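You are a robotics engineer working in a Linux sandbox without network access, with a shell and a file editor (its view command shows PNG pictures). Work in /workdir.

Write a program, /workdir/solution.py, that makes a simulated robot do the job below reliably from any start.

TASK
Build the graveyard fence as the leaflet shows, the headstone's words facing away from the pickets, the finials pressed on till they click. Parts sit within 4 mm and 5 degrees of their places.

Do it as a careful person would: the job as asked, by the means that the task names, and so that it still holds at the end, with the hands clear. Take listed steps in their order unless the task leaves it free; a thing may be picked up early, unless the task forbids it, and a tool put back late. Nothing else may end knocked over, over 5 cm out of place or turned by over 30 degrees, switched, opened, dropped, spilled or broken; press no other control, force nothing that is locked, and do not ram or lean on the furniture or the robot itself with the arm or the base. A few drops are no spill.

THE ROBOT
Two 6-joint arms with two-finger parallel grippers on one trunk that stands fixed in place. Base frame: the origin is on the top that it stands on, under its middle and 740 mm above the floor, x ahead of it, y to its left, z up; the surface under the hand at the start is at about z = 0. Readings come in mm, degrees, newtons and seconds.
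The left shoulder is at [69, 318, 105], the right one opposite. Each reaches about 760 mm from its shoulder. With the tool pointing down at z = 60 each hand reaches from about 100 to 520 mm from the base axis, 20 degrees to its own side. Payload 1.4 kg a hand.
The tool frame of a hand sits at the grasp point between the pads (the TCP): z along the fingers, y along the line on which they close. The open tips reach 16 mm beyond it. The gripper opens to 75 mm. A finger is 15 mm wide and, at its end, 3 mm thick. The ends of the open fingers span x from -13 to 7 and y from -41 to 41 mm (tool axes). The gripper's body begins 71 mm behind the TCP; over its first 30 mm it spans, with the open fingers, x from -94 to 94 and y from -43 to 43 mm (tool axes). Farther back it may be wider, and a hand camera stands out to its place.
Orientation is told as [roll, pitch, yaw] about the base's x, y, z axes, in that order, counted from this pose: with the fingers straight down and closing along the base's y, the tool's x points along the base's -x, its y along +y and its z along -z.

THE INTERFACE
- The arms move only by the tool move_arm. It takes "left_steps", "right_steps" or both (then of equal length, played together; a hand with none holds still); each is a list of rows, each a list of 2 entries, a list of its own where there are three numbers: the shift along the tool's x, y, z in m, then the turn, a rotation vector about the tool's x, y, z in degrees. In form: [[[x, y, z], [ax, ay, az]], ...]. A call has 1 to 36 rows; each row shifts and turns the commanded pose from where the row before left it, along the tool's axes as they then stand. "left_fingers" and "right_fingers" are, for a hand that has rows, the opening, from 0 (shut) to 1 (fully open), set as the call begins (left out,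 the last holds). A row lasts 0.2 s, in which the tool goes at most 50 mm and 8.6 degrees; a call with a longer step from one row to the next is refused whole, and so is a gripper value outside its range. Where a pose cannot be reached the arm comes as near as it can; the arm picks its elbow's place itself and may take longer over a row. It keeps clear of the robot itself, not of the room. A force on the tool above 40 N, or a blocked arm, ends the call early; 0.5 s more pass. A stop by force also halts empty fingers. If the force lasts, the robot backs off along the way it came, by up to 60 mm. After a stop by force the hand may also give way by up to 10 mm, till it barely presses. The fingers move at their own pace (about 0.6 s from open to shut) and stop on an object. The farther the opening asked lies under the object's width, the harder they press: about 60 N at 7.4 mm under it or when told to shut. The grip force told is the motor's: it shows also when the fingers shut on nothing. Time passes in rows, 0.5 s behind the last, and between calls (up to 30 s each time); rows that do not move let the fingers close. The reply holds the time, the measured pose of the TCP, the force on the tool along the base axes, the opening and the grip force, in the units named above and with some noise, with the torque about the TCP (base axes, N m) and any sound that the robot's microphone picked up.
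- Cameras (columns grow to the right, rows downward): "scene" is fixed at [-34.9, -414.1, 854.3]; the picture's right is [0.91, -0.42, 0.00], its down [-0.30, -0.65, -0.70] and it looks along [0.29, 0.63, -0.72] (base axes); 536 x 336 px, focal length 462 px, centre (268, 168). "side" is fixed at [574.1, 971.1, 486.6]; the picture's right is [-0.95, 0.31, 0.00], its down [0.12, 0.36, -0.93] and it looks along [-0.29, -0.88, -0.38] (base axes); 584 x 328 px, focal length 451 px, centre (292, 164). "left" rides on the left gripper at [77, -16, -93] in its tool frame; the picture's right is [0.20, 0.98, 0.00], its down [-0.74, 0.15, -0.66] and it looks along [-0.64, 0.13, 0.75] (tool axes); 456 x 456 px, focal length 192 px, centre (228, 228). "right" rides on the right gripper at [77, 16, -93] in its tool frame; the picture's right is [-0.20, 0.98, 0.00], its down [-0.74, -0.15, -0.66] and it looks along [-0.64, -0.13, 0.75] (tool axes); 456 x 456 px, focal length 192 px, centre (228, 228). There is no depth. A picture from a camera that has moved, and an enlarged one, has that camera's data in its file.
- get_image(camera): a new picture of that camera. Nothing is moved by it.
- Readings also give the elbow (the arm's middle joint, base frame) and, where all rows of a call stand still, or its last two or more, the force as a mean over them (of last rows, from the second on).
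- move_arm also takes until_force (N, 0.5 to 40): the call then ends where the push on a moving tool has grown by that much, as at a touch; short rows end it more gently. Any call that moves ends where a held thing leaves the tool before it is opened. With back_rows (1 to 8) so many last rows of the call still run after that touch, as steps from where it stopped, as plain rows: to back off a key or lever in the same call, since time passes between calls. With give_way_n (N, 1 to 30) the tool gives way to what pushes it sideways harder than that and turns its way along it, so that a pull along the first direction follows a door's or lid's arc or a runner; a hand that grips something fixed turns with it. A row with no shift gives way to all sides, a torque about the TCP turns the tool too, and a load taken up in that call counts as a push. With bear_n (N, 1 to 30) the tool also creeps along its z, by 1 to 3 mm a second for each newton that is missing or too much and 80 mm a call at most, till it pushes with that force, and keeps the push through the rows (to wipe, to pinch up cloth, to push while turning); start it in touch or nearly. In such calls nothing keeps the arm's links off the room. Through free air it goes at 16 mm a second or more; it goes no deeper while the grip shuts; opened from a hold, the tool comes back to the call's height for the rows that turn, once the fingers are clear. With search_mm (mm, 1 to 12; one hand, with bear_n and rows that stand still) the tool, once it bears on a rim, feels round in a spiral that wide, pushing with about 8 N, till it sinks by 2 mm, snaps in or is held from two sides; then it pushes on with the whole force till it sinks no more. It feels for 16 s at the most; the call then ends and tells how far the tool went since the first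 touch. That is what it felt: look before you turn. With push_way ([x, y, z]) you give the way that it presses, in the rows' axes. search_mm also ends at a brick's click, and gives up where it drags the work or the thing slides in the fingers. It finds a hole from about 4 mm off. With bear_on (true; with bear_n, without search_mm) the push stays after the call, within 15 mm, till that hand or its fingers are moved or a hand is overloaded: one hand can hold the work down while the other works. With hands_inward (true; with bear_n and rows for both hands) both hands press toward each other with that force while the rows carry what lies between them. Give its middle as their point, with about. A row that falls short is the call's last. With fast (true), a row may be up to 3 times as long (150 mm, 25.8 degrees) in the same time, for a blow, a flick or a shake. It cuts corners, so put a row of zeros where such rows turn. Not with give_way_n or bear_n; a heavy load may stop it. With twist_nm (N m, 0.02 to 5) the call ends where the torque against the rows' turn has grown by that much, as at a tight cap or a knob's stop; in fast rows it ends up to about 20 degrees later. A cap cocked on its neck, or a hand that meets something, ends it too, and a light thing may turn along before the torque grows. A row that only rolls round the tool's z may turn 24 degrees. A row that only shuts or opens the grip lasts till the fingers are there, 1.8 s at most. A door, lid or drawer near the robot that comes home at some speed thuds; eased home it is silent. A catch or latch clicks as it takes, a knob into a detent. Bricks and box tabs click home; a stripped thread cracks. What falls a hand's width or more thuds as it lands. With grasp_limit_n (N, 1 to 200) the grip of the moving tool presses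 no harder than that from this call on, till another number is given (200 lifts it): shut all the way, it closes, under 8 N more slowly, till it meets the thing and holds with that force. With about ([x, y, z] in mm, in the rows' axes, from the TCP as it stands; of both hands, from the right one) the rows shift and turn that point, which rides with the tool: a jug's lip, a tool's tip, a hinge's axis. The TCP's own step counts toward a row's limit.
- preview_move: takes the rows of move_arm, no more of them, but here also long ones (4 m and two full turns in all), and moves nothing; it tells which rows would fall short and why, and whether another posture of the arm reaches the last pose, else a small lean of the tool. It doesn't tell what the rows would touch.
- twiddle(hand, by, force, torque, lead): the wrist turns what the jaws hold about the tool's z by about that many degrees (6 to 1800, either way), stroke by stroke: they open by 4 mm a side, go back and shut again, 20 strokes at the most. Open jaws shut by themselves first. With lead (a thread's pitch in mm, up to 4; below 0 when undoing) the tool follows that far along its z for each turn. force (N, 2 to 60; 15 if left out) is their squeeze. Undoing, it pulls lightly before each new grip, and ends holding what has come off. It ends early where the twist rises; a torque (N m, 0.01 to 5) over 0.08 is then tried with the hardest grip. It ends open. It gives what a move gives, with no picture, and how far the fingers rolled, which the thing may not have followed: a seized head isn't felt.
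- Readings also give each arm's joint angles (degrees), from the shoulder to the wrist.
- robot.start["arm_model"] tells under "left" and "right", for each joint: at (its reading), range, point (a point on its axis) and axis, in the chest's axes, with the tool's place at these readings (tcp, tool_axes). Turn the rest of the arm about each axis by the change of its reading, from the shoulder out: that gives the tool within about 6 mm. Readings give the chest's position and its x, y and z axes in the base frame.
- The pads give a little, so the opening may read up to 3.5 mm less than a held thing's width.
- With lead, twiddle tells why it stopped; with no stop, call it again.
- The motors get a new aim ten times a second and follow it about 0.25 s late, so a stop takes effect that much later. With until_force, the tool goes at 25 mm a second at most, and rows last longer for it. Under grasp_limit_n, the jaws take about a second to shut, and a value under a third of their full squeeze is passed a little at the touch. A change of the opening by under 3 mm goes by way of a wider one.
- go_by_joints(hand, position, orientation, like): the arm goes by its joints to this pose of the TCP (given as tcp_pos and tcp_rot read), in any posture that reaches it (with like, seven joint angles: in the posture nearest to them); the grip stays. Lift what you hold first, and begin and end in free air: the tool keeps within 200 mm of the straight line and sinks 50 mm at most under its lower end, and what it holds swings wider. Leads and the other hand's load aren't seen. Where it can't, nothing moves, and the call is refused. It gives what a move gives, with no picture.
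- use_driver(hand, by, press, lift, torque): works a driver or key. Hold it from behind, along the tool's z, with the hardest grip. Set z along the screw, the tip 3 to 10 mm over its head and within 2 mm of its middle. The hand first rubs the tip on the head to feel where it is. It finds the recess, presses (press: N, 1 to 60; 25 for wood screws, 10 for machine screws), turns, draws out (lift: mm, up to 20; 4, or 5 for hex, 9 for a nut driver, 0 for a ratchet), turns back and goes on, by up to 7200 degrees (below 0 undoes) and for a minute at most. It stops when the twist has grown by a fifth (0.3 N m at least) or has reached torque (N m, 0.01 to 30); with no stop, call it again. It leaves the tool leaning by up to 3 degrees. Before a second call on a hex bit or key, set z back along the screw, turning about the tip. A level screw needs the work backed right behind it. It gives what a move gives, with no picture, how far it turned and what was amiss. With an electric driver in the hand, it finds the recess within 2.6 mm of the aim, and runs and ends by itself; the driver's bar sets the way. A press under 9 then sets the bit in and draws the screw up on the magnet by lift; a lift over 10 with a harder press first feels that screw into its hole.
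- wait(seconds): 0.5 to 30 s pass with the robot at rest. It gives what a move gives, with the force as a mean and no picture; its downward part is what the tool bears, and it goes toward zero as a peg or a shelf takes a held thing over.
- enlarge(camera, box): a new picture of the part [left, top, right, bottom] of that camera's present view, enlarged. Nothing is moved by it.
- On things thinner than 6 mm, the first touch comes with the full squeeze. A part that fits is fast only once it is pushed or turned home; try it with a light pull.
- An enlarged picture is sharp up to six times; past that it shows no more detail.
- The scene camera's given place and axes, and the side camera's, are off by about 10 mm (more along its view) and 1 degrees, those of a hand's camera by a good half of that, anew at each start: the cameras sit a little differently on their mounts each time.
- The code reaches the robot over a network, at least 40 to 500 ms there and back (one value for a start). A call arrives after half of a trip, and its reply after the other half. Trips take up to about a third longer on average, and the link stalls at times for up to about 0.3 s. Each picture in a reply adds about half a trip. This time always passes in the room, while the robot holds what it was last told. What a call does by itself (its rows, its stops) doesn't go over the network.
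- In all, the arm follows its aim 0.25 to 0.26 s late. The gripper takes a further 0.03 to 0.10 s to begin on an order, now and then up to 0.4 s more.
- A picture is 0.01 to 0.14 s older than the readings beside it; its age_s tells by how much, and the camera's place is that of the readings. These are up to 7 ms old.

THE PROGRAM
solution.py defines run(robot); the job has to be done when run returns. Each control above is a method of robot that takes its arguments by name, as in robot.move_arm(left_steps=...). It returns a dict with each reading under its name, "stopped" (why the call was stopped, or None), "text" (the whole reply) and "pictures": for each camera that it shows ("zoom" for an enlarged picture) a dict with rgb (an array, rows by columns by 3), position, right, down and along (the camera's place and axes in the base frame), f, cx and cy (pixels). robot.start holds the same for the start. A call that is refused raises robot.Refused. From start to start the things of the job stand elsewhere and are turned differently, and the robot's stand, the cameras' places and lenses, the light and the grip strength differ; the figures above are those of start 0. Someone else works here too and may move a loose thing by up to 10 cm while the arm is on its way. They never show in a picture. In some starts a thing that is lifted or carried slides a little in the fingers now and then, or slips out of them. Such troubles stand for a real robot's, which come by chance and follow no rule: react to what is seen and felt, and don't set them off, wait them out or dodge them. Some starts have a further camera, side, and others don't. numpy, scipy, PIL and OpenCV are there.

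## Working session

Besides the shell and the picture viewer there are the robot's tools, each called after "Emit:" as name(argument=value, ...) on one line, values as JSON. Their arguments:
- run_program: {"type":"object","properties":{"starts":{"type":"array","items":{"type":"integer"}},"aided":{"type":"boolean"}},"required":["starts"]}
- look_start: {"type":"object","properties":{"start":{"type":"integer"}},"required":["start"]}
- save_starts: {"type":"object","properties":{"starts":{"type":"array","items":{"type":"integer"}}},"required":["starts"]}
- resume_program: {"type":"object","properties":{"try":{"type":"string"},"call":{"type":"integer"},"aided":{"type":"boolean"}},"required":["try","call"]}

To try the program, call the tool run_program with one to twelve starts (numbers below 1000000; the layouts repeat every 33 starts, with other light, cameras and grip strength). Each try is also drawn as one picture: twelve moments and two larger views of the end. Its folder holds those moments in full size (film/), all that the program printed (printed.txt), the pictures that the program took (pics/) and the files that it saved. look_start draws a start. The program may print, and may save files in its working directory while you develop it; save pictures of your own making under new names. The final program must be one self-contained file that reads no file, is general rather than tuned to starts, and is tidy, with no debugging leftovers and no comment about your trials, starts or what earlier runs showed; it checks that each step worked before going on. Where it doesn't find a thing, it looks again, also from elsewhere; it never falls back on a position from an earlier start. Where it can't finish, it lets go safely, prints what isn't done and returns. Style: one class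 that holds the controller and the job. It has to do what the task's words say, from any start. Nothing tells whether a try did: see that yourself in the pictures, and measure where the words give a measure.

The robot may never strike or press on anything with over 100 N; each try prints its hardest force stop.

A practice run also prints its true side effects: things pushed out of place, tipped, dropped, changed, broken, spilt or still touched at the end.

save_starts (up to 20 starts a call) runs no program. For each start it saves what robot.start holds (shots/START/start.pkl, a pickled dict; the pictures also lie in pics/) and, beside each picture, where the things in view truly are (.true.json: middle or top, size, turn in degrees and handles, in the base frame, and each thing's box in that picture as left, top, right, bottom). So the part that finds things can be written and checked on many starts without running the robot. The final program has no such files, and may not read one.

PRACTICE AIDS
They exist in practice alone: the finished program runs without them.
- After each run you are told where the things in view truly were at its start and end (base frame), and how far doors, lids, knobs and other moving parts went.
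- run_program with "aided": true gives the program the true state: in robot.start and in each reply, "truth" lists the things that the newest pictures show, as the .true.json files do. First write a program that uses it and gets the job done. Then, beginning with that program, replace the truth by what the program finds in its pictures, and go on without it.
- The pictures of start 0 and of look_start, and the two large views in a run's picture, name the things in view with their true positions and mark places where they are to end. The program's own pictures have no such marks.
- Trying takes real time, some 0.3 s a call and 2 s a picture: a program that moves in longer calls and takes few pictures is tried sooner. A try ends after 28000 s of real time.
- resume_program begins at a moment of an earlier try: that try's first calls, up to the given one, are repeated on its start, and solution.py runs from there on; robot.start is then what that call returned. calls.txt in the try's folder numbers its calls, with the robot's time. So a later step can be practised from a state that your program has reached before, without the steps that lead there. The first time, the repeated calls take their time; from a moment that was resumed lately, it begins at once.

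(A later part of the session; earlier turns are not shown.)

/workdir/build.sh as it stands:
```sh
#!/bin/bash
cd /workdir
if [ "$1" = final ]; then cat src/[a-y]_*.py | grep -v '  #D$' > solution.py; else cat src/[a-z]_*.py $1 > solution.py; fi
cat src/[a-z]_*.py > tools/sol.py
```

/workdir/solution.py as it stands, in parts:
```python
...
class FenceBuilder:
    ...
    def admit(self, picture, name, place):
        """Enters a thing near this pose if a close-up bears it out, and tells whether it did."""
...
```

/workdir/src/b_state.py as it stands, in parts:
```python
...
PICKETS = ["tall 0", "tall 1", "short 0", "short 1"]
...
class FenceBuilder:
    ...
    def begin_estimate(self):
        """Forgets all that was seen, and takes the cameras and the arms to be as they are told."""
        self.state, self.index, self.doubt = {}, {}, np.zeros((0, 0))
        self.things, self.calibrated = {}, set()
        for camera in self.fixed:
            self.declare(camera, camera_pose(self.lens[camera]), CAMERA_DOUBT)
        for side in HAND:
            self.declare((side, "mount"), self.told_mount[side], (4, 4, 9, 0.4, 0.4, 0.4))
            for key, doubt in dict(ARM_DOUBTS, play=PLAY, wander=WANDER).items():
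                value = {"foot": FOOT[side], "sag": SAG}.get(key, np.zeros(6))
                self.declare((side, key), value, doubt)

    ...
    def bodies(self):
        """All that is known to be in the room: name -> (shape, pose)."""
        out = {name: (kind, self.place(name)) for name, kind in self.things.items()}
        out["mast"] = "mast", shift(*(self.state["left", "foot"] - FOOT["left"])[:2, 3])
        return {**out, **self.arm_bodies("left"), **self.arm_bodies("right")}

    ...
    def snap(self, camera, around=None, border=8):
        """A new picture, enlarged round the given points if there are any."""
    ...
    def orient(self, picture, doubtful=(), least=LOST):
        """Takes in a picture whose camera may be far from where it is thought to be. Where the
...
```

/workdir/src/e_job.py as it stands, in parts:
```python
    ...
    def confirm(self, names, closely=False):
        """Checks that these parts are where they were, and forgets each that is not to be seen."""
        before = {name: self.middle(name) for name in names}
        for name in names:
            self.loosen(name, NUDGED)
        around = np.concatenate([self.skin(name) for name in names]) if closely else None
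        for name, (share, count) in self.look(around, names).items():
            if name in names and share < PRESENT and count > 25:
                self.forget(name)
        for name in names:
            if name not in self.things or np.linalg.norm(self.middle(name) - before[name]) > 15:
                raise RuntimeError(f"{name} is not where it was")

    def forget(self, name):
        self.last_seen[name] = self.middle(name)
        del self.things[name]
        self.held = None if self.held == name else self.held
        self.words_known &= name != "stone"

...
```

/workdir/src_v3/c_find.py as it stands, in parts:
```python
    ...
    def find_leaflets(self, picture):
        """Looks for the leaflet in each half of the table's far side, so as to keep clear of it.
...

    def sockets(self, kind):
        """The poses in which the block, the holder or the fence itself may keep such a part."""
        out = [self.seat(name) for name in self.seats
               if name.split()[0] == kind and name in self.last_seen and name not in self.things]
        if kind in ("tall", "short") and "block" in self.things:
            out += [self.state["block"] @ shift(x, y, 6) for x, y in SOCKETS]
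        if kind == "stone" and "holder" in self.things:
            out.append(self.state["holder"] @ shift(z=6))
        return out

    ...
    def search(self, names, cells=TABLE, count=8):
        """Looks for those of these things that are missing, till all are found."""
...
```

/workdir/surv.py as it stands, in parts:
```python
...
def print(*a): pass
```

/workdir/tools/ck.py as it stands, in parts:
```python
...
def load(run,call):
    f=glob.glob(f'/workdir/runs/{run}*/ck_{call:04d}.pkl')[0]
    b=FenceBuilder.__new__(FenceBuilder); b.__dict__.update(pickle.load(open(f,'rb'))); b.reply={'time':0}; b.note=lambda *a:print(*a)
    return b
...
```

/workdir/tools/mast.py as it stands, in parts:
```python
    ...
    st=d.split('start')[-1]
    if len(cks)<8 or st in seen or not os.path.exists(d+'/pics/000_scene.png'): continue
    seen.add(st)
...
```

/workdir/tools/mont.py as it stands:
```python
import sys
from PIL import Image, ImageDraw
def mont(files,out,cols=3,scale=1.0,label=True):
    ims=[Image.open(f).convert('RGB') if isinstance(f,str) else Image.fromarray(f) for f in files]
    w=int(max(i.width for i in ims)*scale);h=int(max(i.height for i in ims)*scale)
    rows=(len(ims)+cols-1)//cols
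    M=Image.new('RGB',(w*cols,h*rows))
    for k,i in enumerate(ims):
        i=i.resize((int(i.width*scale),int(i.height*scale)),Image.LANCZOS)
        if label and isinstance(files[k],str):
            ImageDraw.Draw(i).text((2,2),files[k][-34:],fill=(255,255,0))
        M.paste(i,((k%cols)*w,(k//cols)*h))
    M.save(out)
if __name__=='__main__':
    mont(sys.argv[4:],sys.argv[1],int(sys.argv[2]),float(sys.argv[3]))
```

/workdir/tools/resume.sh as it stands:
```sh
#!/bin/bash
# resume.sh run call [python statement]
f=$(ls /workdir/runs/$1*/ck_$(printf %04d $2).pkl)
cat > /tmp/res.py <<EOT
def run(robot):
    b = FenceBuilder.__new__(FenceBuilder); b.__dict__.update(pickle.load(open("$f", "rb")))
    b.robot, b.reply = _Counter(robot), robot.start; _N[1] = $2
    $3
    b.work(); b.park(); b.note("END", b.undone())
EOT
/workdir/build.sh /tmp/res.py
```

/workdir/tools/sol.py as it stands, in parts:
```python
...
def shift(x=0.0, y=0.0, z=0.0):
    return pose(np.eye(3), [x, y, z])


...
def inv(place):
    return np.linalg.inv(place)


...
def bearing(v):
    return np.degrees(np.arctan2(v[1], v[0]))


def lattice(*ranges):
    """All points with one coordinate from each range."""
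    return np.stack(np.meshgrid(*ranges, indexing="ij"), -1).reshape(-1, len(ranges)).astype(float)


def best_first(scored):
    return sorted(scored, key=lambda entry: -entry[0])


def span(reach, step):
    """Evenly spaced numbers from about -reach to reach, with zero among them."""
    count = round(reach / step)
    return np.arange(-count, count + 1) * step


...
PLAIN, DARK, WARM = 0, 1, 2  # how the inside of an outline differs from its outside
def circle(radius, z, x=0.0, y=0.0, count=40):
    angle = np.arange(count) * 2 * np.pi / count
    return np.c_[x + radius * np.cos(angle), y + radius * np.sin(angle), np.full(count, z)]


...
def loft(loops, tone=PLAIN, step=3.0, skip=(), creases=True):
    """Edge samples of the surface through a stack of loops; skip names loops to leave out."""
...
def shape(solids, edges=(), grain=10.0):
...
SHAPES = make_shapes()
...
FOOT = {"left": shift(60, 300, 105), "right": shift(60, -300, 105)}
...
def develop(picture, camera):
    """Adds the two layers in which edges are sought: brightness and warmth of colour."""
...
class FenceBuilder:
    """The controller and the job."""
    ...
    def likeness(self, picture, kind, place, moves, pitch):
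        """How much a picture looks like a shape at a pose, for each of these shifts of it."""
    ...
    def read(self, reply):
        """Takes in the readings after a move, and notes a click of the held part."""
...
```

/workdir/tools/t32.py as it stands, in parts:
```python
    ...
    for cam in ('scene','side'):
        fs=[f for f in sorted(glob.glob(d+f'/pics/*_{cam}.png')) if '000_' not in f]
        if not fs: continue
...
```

View /workdir/v/mast.png

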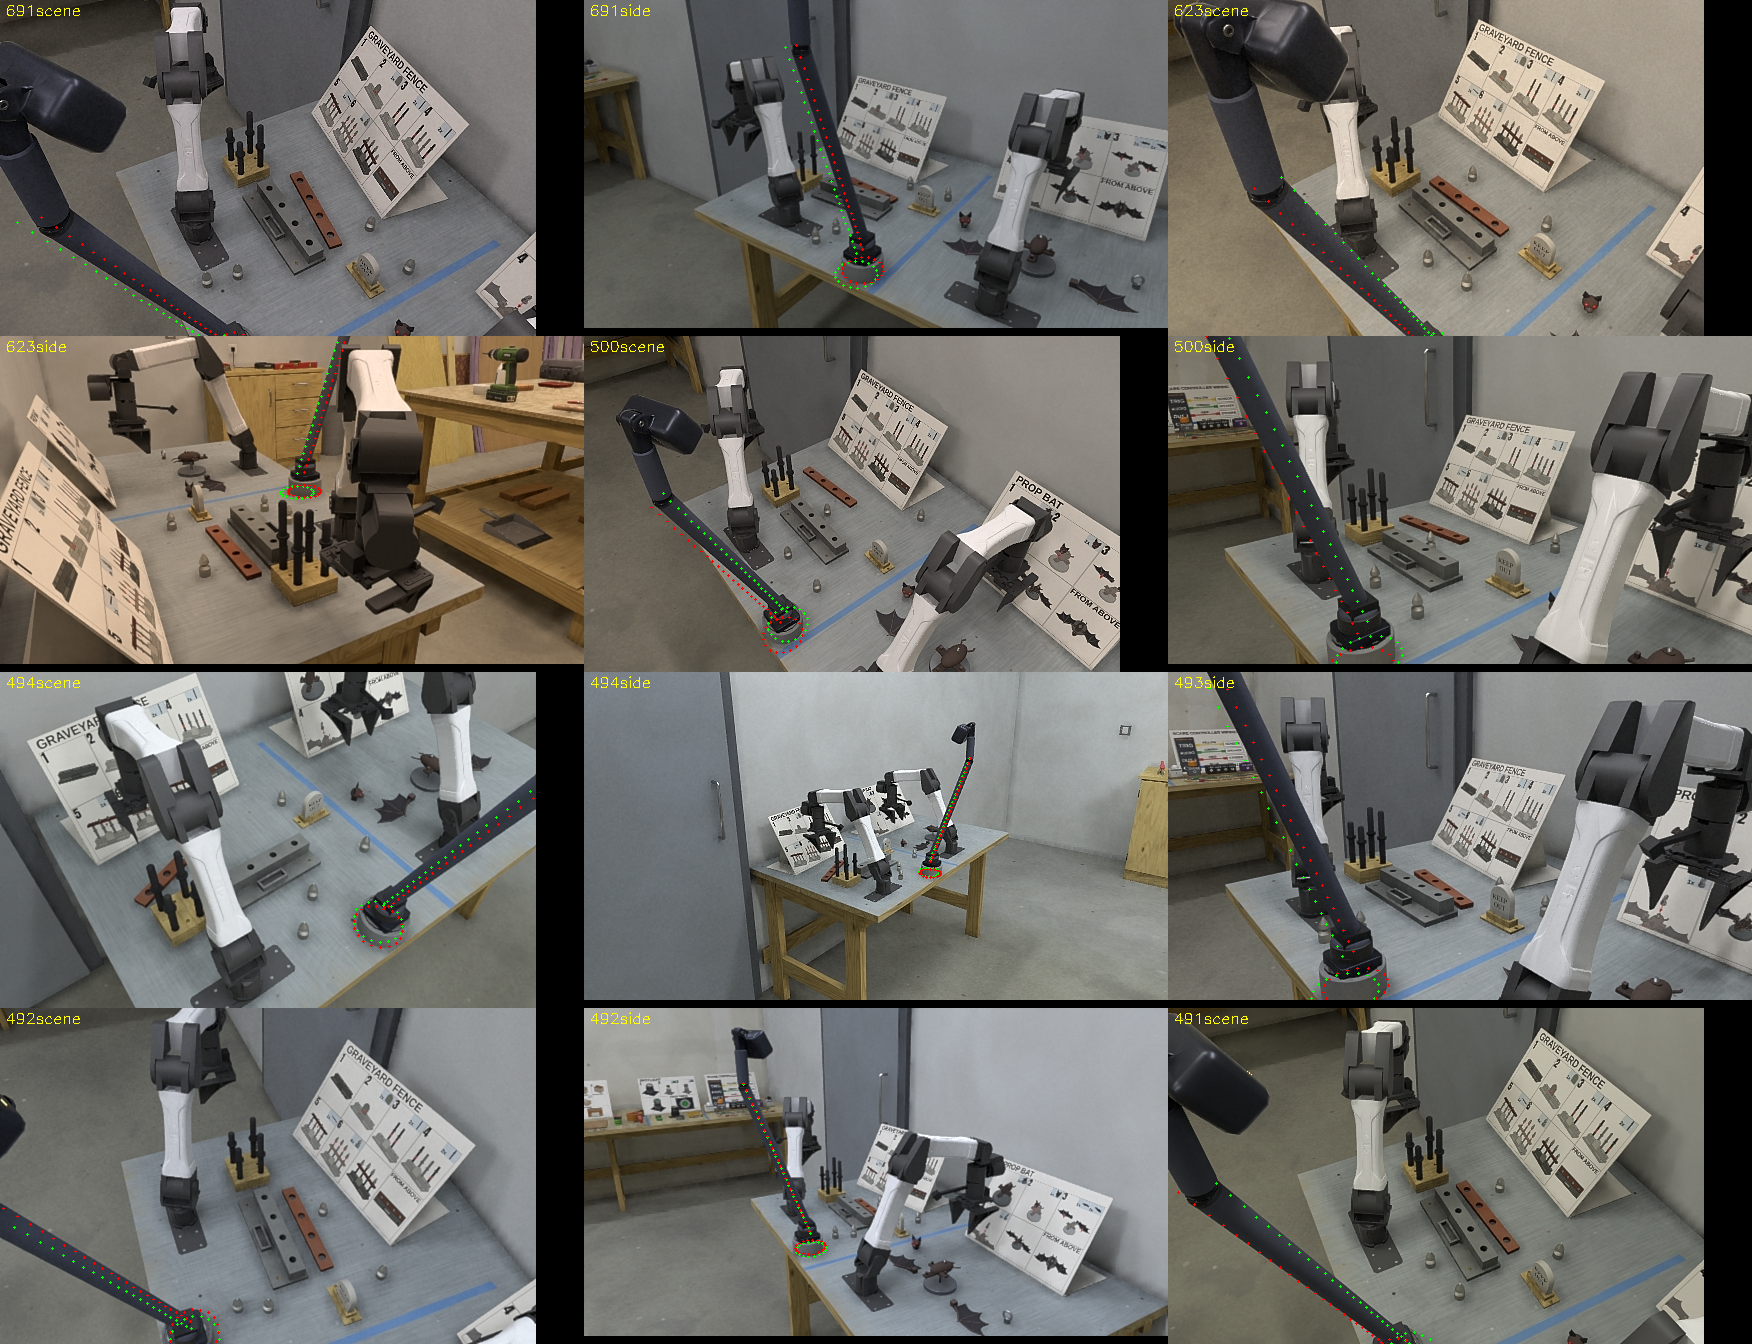

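```bash
cd /workdir && cat > tools/mast2.py <<'EOF'
import sys,glob,pickle,json,os
os.chdir('/tmp')
from sol import *
seen=set(); R=[]
print(FOOT['left'][:3,3])
for d in sorted(glob.glob('/workdir/runs/0[1-4]*_start*'))[::-1]:
    cks=sorted(glob.glob(d+'/ck_*.pkl'))
    st=d.split('start')[-1]
    if len(cks)<8 or st in seen: continue
    seen.add(st)
    try: s=pickle.load(open(cks[-1],'rb'))
    except Exception as e: continue
    S=s['state']; b=S['base']
    y0=min((120,170,220,320),key=lambda y:abs(y-b[1,3]))
    W=b@inv(shift(256,y0))   # true frame in the program's frame
    f=inv(W)@S['left','foot']; off=(S['left','foot']-FOOT['left'])[:2,3]
    extra=''
    if 'right' in s.get('calibrated',()): extra=((inv(W)@S['right','foot'])-FOOT['right'])[:3,3].round(1)
    R.append(np.r_[W[:2,3],off,(f-FOOT['left'])[:2,3]])
    if len(R)<25 or len(extra): print(st,'origin',W[:2,3].round(1),'foot off',off.round(1),'true foot off',(f-FOOT['left'])[:3,3].round(1),'yaw',round(bearing(f[:,0]),1),'zero0',round(S['left','zero'][0],1),extra)
R=np.array(R); print(len(R)); np.set_printoptions(precision=2)
print('std',R.std(0),'mean',R.mean(0)); 
print('err now',np.linalg.norm(R[:,:2]-R[:,2:4],axis=1).round(0).max(), np.sqrt(((R[:,:2]-R[:,2:4])**2).sum(1).mean()))
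A=np.linalg.lstsq(R[:,2:4],R[:,:2],rcond=None)[0]; print(A); e=np.linalg.norm(R[:,2:4]@A-R[:,:2],axis=1); print(e.max(), np.sqrt((e**2).mean()))
for p in sorted(glob.glob('/workdir/shots/*/start.pkl'))[:8]:
    s=pickle.load(open(p,'rb')); print(p[15:20],s['chest position'],s['chest axes'][0],s['arm_model']['left']['joints'][0]['point'] if 'joints' in s['arm_model']['left'] else list(s['arm_model']['left']))
EOF
tools/py mast2.py; sed -n 150,266p src/a_model.py
```

```text
[ 60. 300. 105.]
691 origin [-1.4 -0.5] foot off [-20.9   3.9] true foot off [-17.4   4.2   0.4] yaw -0.2 zero0 -0.2 [ 5.9 -4.4 -2.3]
623 origin [-0.5  1.9] foot off [23.4 -2. ] true foot off [26.  -4.5 -6.7] yaw -0.3 zero0 -0.1 
500 origin [13.9 18.2] foot off [26.1 18.2] true foot off [12.4 -0.1 -2.2] yaw -0.4 zero0 0.3 
494 origin [-3.  -3.8] foot off [ 9.  -7.4] true foot off [11.  -3.4 -1.4] yaw -0.5 zero0 0.6 
493 origin [-4.8 -6.1] foot off [-19.3  -2.7] true foot off [-18.1   3.9   1.3] yaw 0.3 zero0 0.3 [ 7.1 -4.5 -1.7]
492 origin [-12.2 -13.9] foot off [ -2.7 -14.2] true foot off [11.4 -0.8 -3.1] yaw 0.1 zero0 -0.3 
491 origin [9.4 1. ] foot off [33.8 -2.8] true foot off [25.4 -4.1 -7.1] yaw -0.4 zero0 0.1 
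490 origin [ 1.6 10.3] foot off [-16.1   7.9] true foot off [-18.1  -2.3   1.8] yaw -0.3 zero0 0.3 
489 origin [-17.5 -18.1] foot off [-14.2 -16.9] true foot off [ 3.3  1.2 -0.8] yaw 0.3 zero0 -0.2 
488 origin [  8.9 -13.3] foot off [ 10.7 -16.1] true foot off [ 2.4 -3.  -2.2] yaw 0.2 zero0 -0.2 
487 origin [-8.2  5.7] foot off [-10.5   5.2] true foot off [-2.4 -0.5  0.6] yaw -0.0 zero0 0.0 
486 origin [-9.  -2.7] foot off [-1.1 -0.9] true foot off [ 9.3  1.5 -3.1] yaw -0.4 zero0 0.1 
481 origin [ -2.1 -13.5] foot off [ -2.6 -10.7] true foot off [0.2 2.7 0.7] yaw 0.1 zero0 -0.1 
465 origin [  8.6 -12.4] foot off [ 4.9 -9.7] true foot off [-7.4  3.3  2.5] yaw 0.7 zero0 0.0 
484 origin [1.9 2.7] foot off [5.7 4.4] true foot off [ 4.3  1.6 -1. ] yaw 0.0 zero0 -0.1 
483 origin [-31.6 -13.1] foot off [-28.4 -15.4] true foot off [ 1.6 -1.9 -2.3] yaw -0.2 zero0 0.4 
478 origin [24.6 25.7] foot off [26.4 29.2] true foot off [ 2.2  3.4 -1.4] yaw 0.1 zero0 -0.1 
477 origin [-10.9  26.7] foot off [ -0.7 -24.9] true foot off [  8.  -50.9  -2.7] yaw 0.5 zero0 0.0 
475 origin [ -6.2 -30.1] foot off [ -5.8 -30.7] true foot off [-4.2  0.3  0.7] yaw 0.6 zero0 0.2 
474 origin [25.5  9.7] foot off [30.8  9.9] true foot off [ 3.3  0.7 -0.9] yaw 0.1 zero0 0.2 
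473 origin [-17.  -15.5] foot off [-21.9 -14.8] true foot off [-5.2  0.7  0. ] yaw 0.0 zero0 0.0 
471 origin [ 1.8 14.6] foot off [-14.2  13.2] true foot off [-14.3  -1.7  -0.6] yaw -0.4 zero0 0.1 
468 origin [ 3.6 -4.4] foot off [ 3.2 -2.7] true foot off [-1.4  1.9 -2.6] yaw 0.2 zero0 -0.0 
462 origin [33.3  0.6] foot off [48.3  1.3] true foot off [ 9.6  2.  -2.5] yaw 0.4 zero0 0.5 
163 origin [ 3.5 -0.8] foot off [-11.9   3.6] true foot off [-17.    4.7  -0.5] yaw 0.1 zero0 0.2 [ 7.5 -3.3 -2.2]
124 origin [-4.7 22.4] foot off [-9.1 21.1] true foot off [-2.2 -1.1  0.4] yaw -0.3 zero0 -0.4 [24.4 -5.8 -3.5]
100 origin [-11.7  -1.9] foot off [-23.7  -2.5] true foot off [-10.3  -0.8  -0.7] yaw -0.3 zero0 -0.1 [13.3 -0.6 -0.6]
5 origin [25. 25.] foot off [41.9 24.7] true foot off [13.5  0.6 -1.3] yaw 0.3 zero0 1.1 [13.6  1.7  3.2]
85
std [16.21 13.05 20.77 14.44 12.03 12.41] mean [-2.44 -2.05 -0.99 -0.1   1.5   1.97]
err now 56.0 17.697602460541727
[[0.63 0.08]
 [0.02 0.52]]
42.584607414011124 14.401052901920496
0/sta [0.1, 0.1, 105.0] [1.0, 0.0, 0.0] ['at', 'range', 'point', 'axis', 'slides', 'tcp', 'tool_axes']
1/sta [0.0, 0.1, 105.0] [1.0, 0.0, 0.0] ['at', 'range', 'point', 'axis', 'slides', 'tcp', 'tool_axes']
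10/st [-0.2, -0.0, 105.0] [1.0, 0.0, 0.0] ['at', 'range', 'point', 'axis', 'slides', 'tcp', 'tool_axes']
10001 [-0.0, 0.0, 105.1] [1.0, 0.0, 0.0] ['at', 'range', 'point', 'axis', 'slides', 'tcp', 'tool_axes']
1001/ [0.0, 0.1, 105.0] [1.0, 0.0, 0.0] ['at', 'range', 'point', 'axis', 'slides', 'tcp', 'tool_axes']
11/st [-0.0, 0.1, 105.1] [1.0, 0.0, 0.0] ['at', 'range', 'point', 'axis', 'slides', 'tcp', 'tool_axes']
12/st [-0.1, -0.0, 104.9] [1.0, 0.0, 0.0] ['at', 'range', 'point', 'axis', 'slides', 'tcp', 'tool_axes']
124/s [0.2, 0.0, 105.1] [1.0, 0.0, 0.0] ['at', 'range', 'point', 'axis', 'slides', 'tcp', 'tool_axes']
            n = int(2 * np.ptp(corners, axis=0).max() / grain) + 1
            mix = np.array([(i, j, n - i - j) for i in range(n + 1) for j in range(n + 1 - i)])
            spread.append(mix @ corners / n)
        spread = np.concatenate(spread)
        spread = spread[np.argsort(-np.linalg.norm(spread - hull.points.mean(0), axis=1))]
        kept = np.unique((spread / grain).round(), axis=0, return_index=True)[1]
        skin += [hull.points[hull.vertices], spread[kept]]
    skin = np.unique(np.concatenate(skin).round(2), axis=0)
    return {"edges": np.concatenate([np.zeros((0, 17)), *edges]), "solids": hulls, "skin": skin,
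            "low": skin.min(0), "high": skin.max(0), "middle": (skin.min(0) + skin.max(0)) / 2}


def slot(x, z0, z1):
    """The four walls that take the headstone's foot: their solids and their edges."""
    walls = [box(x + a, x + a + 5, -33.4, 33.4, z0, z1) for a in (-12.4, 7.4)]
    walls += [box(x - 7.5, x + 7.5, 28.5 * s, 33.4 * s, z0, z1) for s in (-1, 1)]
    outer = box(x - 12.4, x + 12.4, -33.3, 33.3, z0, z1)
    return walls, loft(outer + box(x - 7.6, x + 7.6, -28.5, 28.5, z0, z1)[::-1], step=2)


def picket(height):
    shaft = [(5, 0), (8, 4), (8, height - 4), (5, height)]
    collar = [(8, 88), (12.4, 94), (12.4, 98)]
    edges = loft(lathe(shaft[:2] + collar + [(8, 98)] + shaft[2:]), DARK, 3, (2, 5), False)
    return shape([lathe(shaft, 10), lathe(collar, 10)], [edges])


def finger(side):
    """A finger with its slide; the pad lies in the plane y = 0."""
    cuts = [(-48, -58.3, 6.3, 3.0, 22.1), (-36, -49.6, 6.3, 2.25, 17.1),
            (-24, -39.2, 6.3, 1.6, 12.0), (-14, -30.0, 6.3, 1.0, 7.7), (-6, -22.7, 6.3, 0.45, 6.3),
            (0, -17.2, 6.3, 0.1, 5.2), (8, -10.2, 6.3, 0.1, 3.75), (13.6, -5.0, 6.2, 0.0, 2.8)]
    loops = [oblong(x0, x1, side * y0, side * y1, z) for z, x0, x1, y0, y1 in cuts]
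    tip = oblong(-3.5, 4.0, 0, side * 2.5, 15.5)
    root = box(-88, 6.3, side * 3, side * 25, -57, -48)
    x = -28 if side > 0 else -88
    slide = box(x, x + 28, -side * 23, side * 27, -71, -57)
    edges = loft(loops, DARK, 2, range(len(loops) - 1), False)
    return shape([loops[:4], loops[3:] + [tip], root, slide], [edges], 8)


def make_shapes():
    """The kit's parts, what holds them, and the robot's own limbs, each in its own frame."""
    plate, ridge = box(-58, 26, -125, 125, 0, 12), box(-19, 19, -120, 120, 12, 44)
    base_walls, base_slot = slot(-40, 12, 25.5)
    base_edges = [loft(plate, step=5), loft(ridge, step=5), base_slot]
    base_edges += [spot(8.1, 44, 0, y, DARK) for y in HOLES]
    base_edges += [spot(3.5, 12, -40, y, WARM, 10) for y in (-105, 105)]
    block, sole = box(-46, 46, -46, 46, 0, 33.7), box(-20, 20, -45, 45, 0, 6)
    holder_walls, holder_slot = slot(0, 6, 19)
    rail = box(-16, 16, -120, 120, 0, 12)
    finial = [(11.5, 0), (11.5, 17), (5.7, 20.6), (10.2, 28.3), (8.1, 35.6), (1.5, 48)]
    finial_edges = loft(lathe(finial), step=1.5, skip=(2,), creases=False)
    finial_edges[:, SHARP] = np.isclose(finial_edges[:, 2], 17)  # the top of its collar
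    arc = np.linspace(0, np.pi, 15)
    rim = np.r_[[[28, 0]], np.c_[28 * np.cos(arc), 48 + 28 * np.sin(arc)], [[-28, 0]]]
    stone = [np.c_[np.full(len(rim), x), rim] for x in (-7, 7)]
    raised = [loop + [0, 0, 6] for loop in stone]
    sheet = [oblong(-96.5, -96, -210, 210, 8), oblong(52.5, 53, -210, 210, 265)]
    sheet_edges = loft(sheet, DARK, 12, creases=False)
    sheet_edges[:, OUTWARD] *= -1  # the paper is brighter than what lies round it
    camera = carry(shift(88, 0, -104) @ turn(1, -41), lattice(*[(-15, 15)] * 3))
    stalk = [oblong(-20, -19, -8, 8, -128), oblong(-20, 80, -9, 9, -112),
             oblong(70, 80, -9, 9, -92)]
    dome = [np.r_[circle(r, z, y=72, count=12), circle(r, z, y=-72, count=12)]
            for r, z in ((48, 0), (47, 45), (34, 66), (12, 79))]
    return {
        "base": shape([plate, ridge] + base_walls, base_edges, 30),
        "block": shape([block], [loft(block, WARM)], 30),
        "holder": shape([sole] + holder_walls, [loft(sole, WARM), holder_slot], 30),
        "filled-holder": shape([sole, raised] + holder_walls,
                               [loft(sole, WARM), holder_slot, loft(raised, step=2)], 30),
        "leaflet": shape([sheet + [oblong(-96, 96, -200, 200, 0)]], [sheet_edges], 60),
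        "strip": shape([[oblong(410, 750, -450, 450, 0), oblong(545, 750, -450, 450, 275)]],
                       grain=500),
        "base holes": shape([[circle(9, z, 0, y, 8) for z in (43, 44)] for y in HOLES]),
        "block holes": shape([[circle(9, z, x, y, 8) for z in (33, 34)] for x, y in SOCKETS]),
        "stone": shape([stone], [loft(stone, step=2)]),
        "tall": picket(165),
        "short": picket(135),
        "rail": shape([rail], [loft(rail, WARM, 4)] + [spot(8.6, 12, 0, y, PLAIN) for y in HOLES]),
        "finial": shape([lathe(finial[:3], 10), lathe(finial[2:], 10)], [finial_edges]),
        "finger+": finger(1),
        "finger-": finger(-1),
        "palm": shape([box(-86, -2, -43, 43, -84, -70), box(-94, -72, -16, 16, -112, -84),
                       lathe([(29, -198), (29, -84)], 10, -44)], grain=12),
        "camera": shape([[camera], stalk], grain=12),
        "wrist": shape([box(-30, 30, -33, 33, -30, 30), lathe([(30, 28), (30, 92)], 8, 74),
                        box(0, 74, -33, 33, 20, 60)], grain=22),
        "forearm": shape([box(30, 250, -24, 24, 36, 84), box(-42, 70, -42, 42, -42, 84)], grain=22),
        "upper arm": shape([box(-26, 26, -30, 30, 0, 264), box(-38, 38, -48, 48, 190, 300),
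                            lathe([(34, -30), (34, 75)], 10), box(-26, 26, -44, 44, -30, 60)],
                           grain=40),
        "shoulder": shape([lathe([(52, -105), (52, 30)], 10)], grain=40),
        "guard": shape([dome, lathe([(65, 0), (64, 112), (46, 142), (15, 159)], 16)], grain=200),
        "mast": shape([lathe([(50, 0), (50, 45), (36, 100)], 10),
                       [circle(22, 60, count=8), circle(22, 560, -170, count=8)],
                       box(-195, -135, -28, 28, 530, 680), box(-175, -90, -75, 75, 650, 730)],
                      grain=80),
    }


def gap(points, kind, place, far=45.0):
    """For each set of points, how near it comes to a body (far, if it is no nearer)."""
    body, local = SHAPES[kind], carry(inv(place), points)
    near = ((local > body["low"] - far) & (local < body["high"] + far)).all(-1)
    out = np.full(near.shape, far)
    if near.any():
        local = local[near].T
        out[near] = np.min([(p[:, :3] @ local + p[:, 3:]).max(0) for p in body["solids"]], 0)
    return out.min(-1).clip(max=far)


HOLES, PITCH = (-90, -30, 30, 90), 60
SOCKETS, SOCKET_DEPTH = lattice((-28, 28), (-28, 28)), 28
BLACK = ("tall", "short", "finger+", "finger-", "palm", "shoulder", "mast")
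SHAPES = make_shapes()
```

```bash
cd /workdir && cp -r src src_v5 && sed -n 100,148p src/a_model.py; sed -n '/^def facing/,/^def project/p' src/a_model.py | head -40; sed -n '/^def agreement/,/^$/p' src/a_model.py; sed -n 126,165p src/d_move.py; grep -n '"mast"' src/[b-e]*.py
```

```text
def circle(radius, z, x=0.0, y=0.0, count=40):
    angle = np.arange(count) * 2 * np.pi / count
    return np.c_[x + radius * np.cos(angle), y + radius * np.sin(angle), np.full(count, z)]


def oblong(x0, x1, y0, y1, z):
    y0, y1 = sorted((y0, y1))
    return np.array([[x1, y0, z], [x1, y1, z], [x0, y1, z], [x0, y0, z]], float)


def box(x0, x1, y0, y1, z0, z1):
    return [oblong(x0, x1, y0, y1, z0), oblong(x0, x1, y0, y1, z1)]


def lathe(profile, count=40, x=0.0):
    """The loops of a round body, from pairs of radius and height."""
    return [circle(radius, z, x, count=count) for radius, z in profile]


def loft(loops, tone=PLAIN, step=3.0, skip=(), creases=True):
    """Edge samples of the surface through a stack of loops; skip names loops to leave out."""
    loops = np.array(loops)
    middles = np.broadcast_to(loops.mean(1, keepdims=True), loops.shape)
    here = np.concatenate([middles[:1], loops, middles[-1:]])
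    ahead = np.roll(here, -1, 1)
    faces = unit(np.cross(ahead[1:] - here[:-1], here[1:] - ahead[:-1]))
    rings = np.delete(np.stack([here[1:-1], ahead[1:-1], faces[:-1], faces[1:]], 2), list(skip), 0)
    ribs = np.stack([here[1:-2], here[2:-1], faces[1:-1], np.roll(faces[1:-1], 1, 1)], 2)
    edges = np.concatenate([rings, ribs]).reshape(-1, 4, 3)
    counts = np.linalg.norm((edges[:, 1] - edges[:, 0]) / step, axis=1).round().astype(int).clip(1)
    along = np.concatenate([(np.arange(n) + 0.5) / n for n in counts])[:, None]
    start, end, a, b = np.repeat(edges, counts, 0).transpose(1, 0, 2)
    return np.c_[start + along * (end - start), unit(end - start), a, b, unit(a + b),
                 creases & ((a * b).sum(1) < 0.3), np.full(len(a), tone)]


def spot(radius, z, x, y, tone, count=28):
    """Edge samples of a hole or a screw head in a level face."""
    points = circle(radius, z, x, y, count)
    outward, up = unit(points - [x, y, z]), np.tile([0, 0, 1.0], (count, 1))
    return np.c_[points, np.cross(up, outward), up, up, outward, np.tile([1, tone], (count, 1))]


def shape(solids, edges=(), grain=10.0):
    hulls, skin = [], []
    for loops in solids:
        hull = ConvexHull(np.concatenate(loops))
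        hulls.append(np.unique(hull.equations.round(4), axis=0))
        spread = []
def facing(kind, eye):
    """The edge samples of a shape that are turned to an eye given in the shape's frame."""
    edges = SHAPES[kind]["edges"]
    sight = unit(eye - edges[:, POINT])
    a, b = (sight * edges[:, FACE_A]).sum(1), (sight * edges[:, FACE_B]).sum(1)
    crease = (edges[:, SHARP] > 0) & (a > 0.04) & (b > 0.04)
    edges = edges.copy()
    edges[crease & (a != b), TONE] = PLAIN
    return edges[((a * b < 0) | crease) & (np.abs((sight * edges[:, TANGENT]).sum(1)) < 0.97)]


def trace(picture, view, edges):
    """Pixels and outward normals of edge samples; view is the shape's pose in the camera."""
    pixels, ahead, outside = (project(picture, carry(view, edges[:, POINT] + 0.1 * step))
                              for step in (0, edges[:, TANGENT], edges[:, OUTWARD]))
    normals = unit(ahead - pixels)[:, ::-1] * [-1, 1]
    return pixels, normals * np.where(((outside - pixels) * normals).sum(1) < 0, -1, 1)[:, None]


def nearest_edges(picture, pixels, normals, tones, reach):
    """For each sample: how far along its normal the likeliest edge lies, and its strength."""
    steps = span(reach + 1, 0.5)
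    line = pixels[:, None] + steps[:, None] * normals[:, None]
    aside = (normals[:, ::-1] * [1, -1])[:, None]
    profile = np.mean([sample(picture["layers"], line + k * aside) for k in (-1.5, 0, 1.5)], 0)
    slope = profile[:, 2:] - profile[:, :-2]
    power = np.where((tones == DARK)[:, None], slope[..., 0], np.linalg.norm(slope, axis=2))
    power[(tones == WARM)[:, None] & (slope[..., 1] > -0.01)] = 0
    before, peak, after, steps = power[:, :-2], power[:, 1:-1], power[:, 2:], steps[2:-2]
    found = np.where((peak > before) & (peak >= after) & (peak > 0.022), peak, 0)
    pick = np.arange(len(pixels)), (np.sqrt(found) / (1 + (steps / (0.7 * reach)) ** 2)).argmax(1)
    bend = np.minimum(before[pick] - 2 * peak[pick] + after[pick], -1e-9)
    return steps[pick[1]] + np.clip(0.25 * (before[pick] - after[pick]) / bend, -1, 1), found[pick]


def edge_fields(picture, blur):
    """For each tone, the direction of the edges at every pixel, faded where they are faint."""
    if blur not in picture["fields"]:
        layers = cv2.GaussianBlur(picture["layers"], (0, 0), blur)
        slope = (cv2.Sobel(layers, -1, 1, 0) + 1j * cv2.Sobel(layers, -1, 0, 1)) * (blur / 8)
def agreement(picture, points, normals, tones, blur):
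    """How well each of many placings of an outline (points in the camera) lies on edges."""
    (width, height), scale = picture["size"].tolist(), picture["f"] / points[..., 2].clip(1)
    u = (points[..., 0] * scale + picture["cx"]).clip(0, width - 1).astype(np.int32)
    v = (points[..., 1] * scale + picture["cy"]).clip(0, height - 1).astype(np.int32)
    way = (normals[:, 0] - 1j * normals[:, 1]) ** np.where(tones == PLAIN, 2, 1)
    met = edge_fields(picture, blur).take((tones.astype(np.int32) * height + v) * width + u)
    return (met @ way.astype(np.complex64)).real / len(tones)

        """For each set of readings, how near the arm and its load come to anything. The table
        counts as TRAVEL_ROOM away at the given height, or else at the arm's travelling height. A
        leaflet that has not been found counts as filling the whole strip in which it may stand."""
        side, own = self.side, self.arm_bodies(self.side, joints, opening)
        moving = [body for name, body in own.items() if name[1] != "shoulder"]
        if self.held and self.held not in ignore:
            moving.append((self.things[self.held], own[side, "palm"][1] @ self.state[self.held]))
        still = [(*body, MARGINS.get(body[0], 0)) for name, body in self.bodies().items()
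                 if name not in own and name not in ignore and name != self.held]
        still += [("strip", strip, 0) for name, strip in STRIPS.items()
                  if name not in self.things and "strip" not in ignore]
        believed = own[side, "palm"][1] @ inv(FOOT[side] @ chain(side, joints)[6])
        limbs = [(*own[side, kind], SELF_MARGIN) for kind in ("shoulder", "upper arm")]
        limbs += [("guard", believed @ shift(*foot[:2, 3]), 0) for foot in FOOT.values()]
        out, height = np.full(len(joints), 45.0), height or self.floor()
        for kind, places in moving:
            body = SHAPES[kind]
            far = np.linalg.norm(body["high"] - body["middle"]) + 45
            middles, skins = carry(places, body["middle"][None]), carry(places, body["skin"])
            if kind != "upper arm":
                out = np.minimum(out, skins[..., 2].min(1) * TRAVEL_ROOM / height)
            for other, place, margin in still + (limbs if kind not in LIMBS else []):
                near = gap(middles, other, place, far) < far
                if near.any():
                    place = place[near] if place.ndim == 3 else place
                    out[near] = np.minimum(out[near],
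                                           gap(skins[near], other, place, 45.0 + margin) - margin)
        return out

    def route(self, goal, opening=None):
        """Waypoints from here to these readings that keep clear of everything, or None. Where an
        end is tight, the room asked for grows with the distance from it; each new try asks less."""
        ends = np.array([self.joints[self.side], goal])
        tight, most, growth = self.room(ends, opening) - 1.5, TRAVEL_ROOM, 1.0

        def spare(path):
            needed = (tight.clip(max=most) + growth * effort(path[:, None] - ends)).min(1)
            return self.room(path, opening) - needed.clip(max=TRAVEL_ROOM)

        def free(start, end):
src/b_state.py:78:MARGINS, SELF_MARGIN = {"leaflet": 6, "mast": 3}, 3  # further room, and room for the own arm
src/b_state.py:233:        out["mast"] = "mast", shift(*(self.state["left", "foot"] - FOOT["left"])[:2, 3])
src/c_find.py:38:                   if name not in ignore and name in (*self.things, *SHOULDERS, "mast"))
src/c_find.py:89:        unsure = [] if self.calibrated else [*SHOULDERS, "mast"]
src/c_find.py:310:        self.state["right", "foot"] = self.bodies()["mast"][1] @ FOOT["right"]
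```

```bash
cd /workdir && sed -n '/^def develop/,/^$/p' src/a_model.py; cat > tools/mast3.py <<'EOF'
import sys,glob,pickle,json,os
os.chdir('/tmp')
from sol import *
from PIL import Image
from mont import mont
seen=set(); data=[]
for d in sorted(glob.glob('/workdir/runs/0[1-4]*_start*'))[::-1]:
    cks=sorted(glob.glob(d+'/ck_*.pkl')); st=d.split('start')[-1]
    if len(cks)<8 or st in seen or not os.path.exists(d+'/pics/000_scene.png'): continue
    seen.add(st)
    s=pickle.load(open(cks[0],'rb')); S=s['state']; b=S['base']
    y0=min((120,170,220,320),key=lambda y:abs(y-(b[1,3]-S['left','foot'][1,3]+300)))
    W=b@inv(shift(256,y0)); pics=[]
    for cam in s['fixed']:
        fs=sorted(glob.glob(d+f'/pics/*_{cam}.png')); f=fs[min(2,len(fs)-1)]
        j=json.load(open(d+f'/pics/000_{cam}.json')); j['rgb']=np.array(Image.open(f).convert('RGB'))
        pics.append(dict(develop(j,cam),eye=S[cam]))
    data.append((st,S,W,pics))
print(len(data))
B=FenceBuilder.__new__(FenceBuilder); B.random=np.random.default_rng(0)
moves=lattice(span(36,2),span(36,2),[0])
for r in (14,16,18,20,22):
  for top in (-160,-170,-180):
    SHAPES['pole']=shape([[circle(r,100,top*.08),circle(r,560,top)]],[loft([circle(r,100,top*.08),circle(r,560,top)],DARK,8,(0,1),False)])
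    out=[]
    for st,S,W,pics in data[:30]:
        for p in pics:
            sc=B.likeness(p,'pole',W,moves,2); 
            if sc.max()>0.3: out.append((sc.max(),sc[len(sc)//2]))
    print(r,top,len(out),(np.mean(out,0)*100).round(0))
EOF
tools/py mast3.py
```

```text
def develop(picture, camera):
    """Adds the two layers in which edges are sought: brightness and warmth of colour."""
    rgb = picture["rgb"].astype(np.float32)
    bright = rgb.mean(2) / max(70.0, float(np.percentile(rgb, 70)))
    warm = np.log((rgb[..., 0] + 25) / (rgb[..., 2] + 25))
    layers = np.dstack([cv2.GaussianBlur(bright, (0, 0), 0.7), cv2.GaussianBlur(warm, (0, 0), 1.0)])
    return dict(picture, camera=camera, layers=layers, size=np.array(rgb.shape[1::-1]), fields={})

85
14 -160 58 [55. 44.]
14 -170 58 [64. 26.]
14 -180 57 [64. 13.]
16 -160 57 [57. 44.]
16 -170 57 [69. 24.]
16 -180 59 [68. 14.]
18 -160 57 [56. 39.]
18 -170 58 [67. 23.]
18 -180 57 [66. 15.]
20 -160 55 [49. 33.]
20 -170 55 [58. 23.]
20 -180 55 [59. 19.]
22 -160 50 [44. 28.]
22 -170 53 [48. 30.]
22 -180 51 [48. 20.]
```

```bash
cd /workdir && sed -i '/^moves=/,$d' tools/mast3.py && cp tools/mast3.py tools/mast4.py && cat >> tools/mast3.py <<'EOF'
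res=[]
moves=lattice(span(20,2),span(4,2),[0])
for r in (16,17,18):
  for slope in (0.33,0.345,0.36,0.375):
    L=[circle(r,z,-slope*(z-60)) for z in (110,520)]
    SHAPES['pole']=shape([L],[loft(L,DARK,8,(0,1),False)])
    tot=0;n=0
    for st,S,W,pics in data:
        for p in pics:
            tot=tot+B.likeness(p,'pole',W,moves,2);n+=1
    res.append((tot.max()/n,r,slope,moves[tot.argmax()]))
for x in best_first(res)[:6]: print(x)
EOF
tools/py mast3.py
```

```text
85
(np.float32(0.6409514), 16, 0.36, array([14.,  2.,  0.]))
(np.float32(0.6407037), 16, 0.345, array([10.,  2.,  0.]))
(np.float32(0.6307967), 17, 0.36, array([14.,  2.,  0.]))
(np.float32(0.6289427), 17, 0.345, array([10.,  2.,  0.]))
(np.float32(0.597311), 18, 0.36, array([14.,  2.,  0.]))
(np.float32(0.59274524), 18, 0.345, array([10.,  2.,  0.]))
```

```bash
cd /workdir && cat > /tmp/e1.py <<'EOF'
import re
def sub(f,a,b):
    s=open(f).read(); assert s.count(a)==1,(f,a,s.count(a)); open(f,'w').write(s.replace(a,b))
A,Bf,C,E='/workdir/src/a_model.py','/workdir/src/b_state.py','/workdir/src/c_find.py','/workdir/src/e_job.py'
sub(A,'''            for r, z in ((48, 0), (47, 45), (34, 66), (12, 79))]
''','''            for r, z in ((48, 0), (47, 45), (34, 66), (12, 79))]
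    pole, sleeve = ([circle(r, z, x, 2, count) for z, x in ((110, -6), (520, -150))]
                    for r, count in ((16.5, 40), (18.5, 10)))
''')
sub(A,'''                      grain=80),
    }''','''                      grain=80),
        "pole": shape([sleeve], [loft(pole, DARK, 8, (0, 1), False)], 80),
    }''')
sub(A,'"shoulder", "mast")\n','"shoulder", "mast", "pole")\n')
sub(Bf,"self.things, self.calibrated = {}, set()","self.things, self.calibrated, self.pole = {}, set(), shift()")
sub(Bf,'''[:2, 3])
        return {**out''','''[:2, 3])
        out["pole"] = "pole", self.pole
        return {**out''')
sub(C,'''    def sockets(self, kind):''','''    def find_pole(self, pictures):
        """Sees where the pole of the robot's mast stands; the arm tells that only roughly."""
        place, moves = self.bodies()["mast"][1], lattice(span(36, 2), span(10, 2), [0])
        scores = sum(self.likeness(picture, "pole", place, moves, 2) for picture in pictures)
        self.pole = shift(*moves[(scores - np.abs(moves) @ [0.003, 0.01, 0]).argmax()]) @ place

    def sockets(self, kind):''')
sub(C,'''        for camera in self.fixed:
            picture = self.snap(camera)
            self.orient(picture)
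            self.find_leaflets(picture)
        if not self.search(PICKETS''','''        pictures = [self.snap(camera) for camera in self.fixed]
        for picture in pictures:
            self.orient(picture)
            self.find_leaflets(picture)
        self.find_pole(pictures)
        if not self.search(PICKETS''')
EOF
tools/py /tmp/e1.py && ./build.sh && cat >> tools/mast4.py <<'EOF'
errs=[]
for st,S,W,pics in data:
    B.bodies=lambda: {'mast':('mast',shift(*(S['left','foot']-FOOT['left'])[:2,3]))}
    B.find_pole(pics)
    e=B.pole[:2,3]-W[:2,3]; e0=B.bodies()['mast'][1][:2,3]-W[:2,3]
    sc=[round(float(B.likeness(p,'pole',B.pole,np.zeros((1,3)),2)[0]),2) for p in pics]
    errs.append((np.hypot(*e),np.hypot(*e0)))
    if np.hypot(*e)>7: print(st,e,e0,sc)
errs=np.array(errs); print('new',np.percentile(errs[:,0],(50,90,100)),'old',np.percentile(errs[:,1],(50,90,100)))
EOF
tools/py mast4.py
```

```text
85
691 [-18.4   4.2] [-18.4   4.2] [0.0, 0.0]
623 [25.1 -5.9] [25.1 -5.9] [0.0, 0.0]
500 [9.6 0.2] [9.6 0.2] [0.0, 0.0]
494 [12.2 -2.5] [12.2 -2.5] [0.0, 0.0]
493 [-15.7   3.5] [-15.7   3.5] [0.0, 0.0]
492 [ 9.8 -0.7] [ 9.8 -0.7] [0.0, 0.0]
491 [24.1 -4.3] [24.1 -4.3] [0.0, 0.0]
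490 [-14.8  -1.7] [-14.8  -1.7] [0.0, 0.0]
486 [7.2 2.5] [7.2 2.5] [0.0, 0.0]
465 [-6.9  2.2] [-6.9  2.2] [0.0, 0.0]
477 [ 9.9 -2.6] [ 9.9 -2.6] [0.0, 0.0]
471 [-16.8  -1.9] [-16.8  -1.9] [0.0, 0.0]
462 [13.1  0.5] [13.1  0.5] [0.0, 0.0]
452 [11.  -5.9] [11.  -5.9] [0.0, 0.0]
449 [-11.2   2.1] [-11.2   2.1] [0.0, 0.0]
447 [-9.2  1. ] [-9.2  1. ] [0.0, 0.0]
446 [-23.8  -6.4] [-23.8  -6.4] [0.0, 0.0]
443 [15.6  0.6] [15.6  0.6] [0.0, 0.0]
439 [13.9 -1.6] [13.9 -1.6] [0.0, 0.0]
436 [-13.6  -5.3] [-13.6  -5.3] [0.0, 0.0]
433 [14.1  2.5] [14.1  2.5] [0.0, 0.0]
430 [-9.3 -0.5] [-9.3 -0.5] [0.0, 0.0]
413 [-24.4  -0.6] [-24.4  -0.6] [0.0, 0.0]
410 [17.4  1.4] [17.4  1.4] [0.0, 0.0]
401 [14.6  1.7] [14.6  1.7] [0.0, 0.0]
164 [17.4 -5.7] [17.4 -5.7] [0.0, 0.0]
333 [-7.5  1.3] [-7.5  1.3] [0.0, 0.0]
221 [12.  -5.6] [12.  -5.6] [0.0, 0.0]
215 [-30.   -4.6] [-30.   -4.6] [0.0, 0.0]
212 [19.1  0.8] [19.1  0.8] [0.0, 0.0]
205 [-16.5  -3.1] [-16.5  -3.1] [0.0, 0.0]
202 [14.5  4.3] [14.5  4.3] [0.0, 0.0]
152 [-13.7   1.8] [-13.7   1.8] [0.0, 0.0]
163 [-15.4   4.2] [-15.4   4.2] [0.0, 0.0]
162 [ 8.7 -3.3] [ 8.7 -3.3] [0.0, 0.0]
161 [24.2 -2.3] [24.2 -2.3] [0.0, 0.0]
160 [-13.8  -5.2] [-13.8  -5.2] [0.0, 0.0]
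159 [8.1 0.1] [8.1 0.1] [0.0, 0.0]
156 [12.9  0.8] [12.9  0.8] [0.0, 0.0]
150 [-9.6  0.7] [-9.6  0.7] [0.0, 0.0]
124 [ 1.3 22. ] [ 1.3 22. ] [0.0, 0.0]
109 [ 8.  -2.5] [ 8.  -2.5] [0.0]
103 [16.1  2.3] [16.1  2.3] [0.0, 0.0]
100 [-11.2  -1.8] [-11.2  -1.8] [0.0, 0.0]
80 [19.1 -0.8] [19.1 -0.8] [0.0, 0.0]
50 [-26.6  -2.5] [-26.6  -2.5] [0.0, 0.0]
38 [10.3 -0.2] [10.3 -0.2] [0.0, 0.0]
33 [10.8  3.6] [10.8  3.6] [0.0, 0.0]
56 [ 8.5 -3.7] [ 8.5 -3.7] [0.0, 0.0]
47 [20.9 -1.3] [20.9 -1.3] [0.0, 0.0]
5 [ 7.9 -1.1] [ 7.9 -1.1] [0.0, 0.0]
0 [10.4  1.9] [10.4  1.9] [0.0, 0.0]
new [ 9.3 20.2 30.3] old [ 9.3 20.2 30.3]
```

```bash
cd /workdir && cat > /tmp/e2.py <<'EOF'
def sub(f,a,b):
    s=open(f).read(); assert s.count(a)==1,(f,a,s.count(a)); open(f,'w').write(s.replace(a,b))
A='/workdir/src/a_model.py'
sub(A,'''    pole, sleeve = ([circle(r, z, x, 2, count) for z, x in ((110, -6), (520, -150))]
                    for r, count in ((16.5, 40), (18.5, 10)))
''','''    pole = np.array([circle(16.5, 110, -6, 2), circle(16.5, 520, -150, 2)])
''')
sub(A,'shape([sleeve],','shape([pole[:, ::4]],')
EOF
tools/py /tmp/e2.py && ./build.sh && tools/py mast4.py
```

```text
85
492 [-8.2  7.3] [ 9.8 -0.7] [0.91, 0.36]
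462 [-4.9 10.5] [13.1  0.5] [0.88, 0.41]
446 [-3.8 -8.4] [-23.8  -6.4] [0.44, 0.6]
156 [-3.1 10.8] [12.9  0.8] [0.89, 0.27]
124 [ 1.3 22. ] [ 1.3 22. ] [0.76, 0.12]
46 [-0.2  7.1] [ 1.8 -2.9] [0.74, 0.18]
new [ 2.7  6.  22. ] old [ 9.3 20.2 30.3]
```

```bash
cd /workdir && cat > /tmp/e3.py <<'EOF'
def sub(f,a,b):
    s=open(f).read(); assert s.count(a)==1,(f,a,s.count(a)); open(f,'w').write(s.replace(a,b))
E='/workdir/src/e_job.py'
sub(E,'''and forgets each that is not to be seen."""
''','''and forgets each that is not to be seen.
        As one view of several may be blocked, a part that any camera shows clearly is kept."""
''')
sub(E,'''                self.forget(name)
        for name in names:
''','''                self.forget(name)
                for camera in (self.side, *self.fixed) if closely else ():
                    if self.admit(self.lens[camera], name, self.state[name]):
                        break
        for name in names:
''')
EOF
tools/py /tmp/e3.py && tools/resume.sh 049 439 'b.pole = shift(-33, 4)'; tail -5 solution.py; cat runs/048_start679/calls.txt | wc -l
```

```text
def run(robot):
    b = FenceBuilder.__new__(FenceBuilder); b.__dict__.update(pickle.load(open("/workdir/runs/049_start691/ck_0439.pkl", "rb")))
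    b.robot, b.reply = _Counter(robot), robot.start; _N[1] = 439
    b.pole = shift(-33, 4)
    b.work(); b.park(); b.note("END", b.undone())
926
```

Emit:
resume_program(try="049_start691", call=439)

```text
start 691: the program ran to its end; ended at 808 s after 55 calls; force stops 0; side effects: none; picture: runs/050_start691/film.png
truly, at the start (base frame, mm): short picket middle [222.0, 453.0, 74.0], turned -90.0 degrees; tall picket middle [278.0, 453.0, 89.0], turned -90.0 degrees; tall picket middle [278.0, 397.0, 89.0], turned -90.0 degrees; short picket middle [222.0, 397.0, 74.0], turned -90.0 degrees; fence cross rail middle [339.0, 230.0, 6.0], turned -99.0 degrees; small headstone middle [330.0, 15.0, 44.0], turned -90.0 degrees; finial middle [423.0, 118.0, 24.0], turned 83.0 degrees; finial middle [427.0, -15.0, 24.0], turned 37.0 degrees; finial middle [24.0, 169.0, 24.0], turned 52.0 degrees; finial middle [90.0, 155.0, 24.0], turned -101.0 degrees; bat body middle [257.0, -335.0, 42.0], turned -180.0 degrees; bat leaflet middle [614.0, -335.0, 133.0], turned -90.0 degrees; bat head middle [312.0, -123.0, 25.0], turned -150.0 degrees; right bat wing middle [234.0, -176.0, 8.0], turned 180.0 degrees
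truly, at the end (base frame, mm): short picket middle [256.0, 310.0, 80.0], turned -135.0 degrees; tall picket middle [256.0, 250.0, 95.0], turned -135.0 degrees; tall picket middle [256.0, 190.0, 95.0], turned -135.0 degrees; short picket middle [256.0, 130.0, 80.0], turned -163.0 degrees; fence cross rail middle [256.0, 219.0, 116.0], turned 90.0 degrees; small headstone middle [216.0, 220.0, 50.0], turned -90.0 degrees; finial middle [256.0, 250.0, 187.0], turned 54.0 degrees; finial middle [256.0, 130.0, 157.0], turned 36.0 degrees; finial middle [256.0, 310.0, 157.0], turned -144.0 degrees; finial middle [256.0, 190.0, 187.0], turned -91.0 degrees
```

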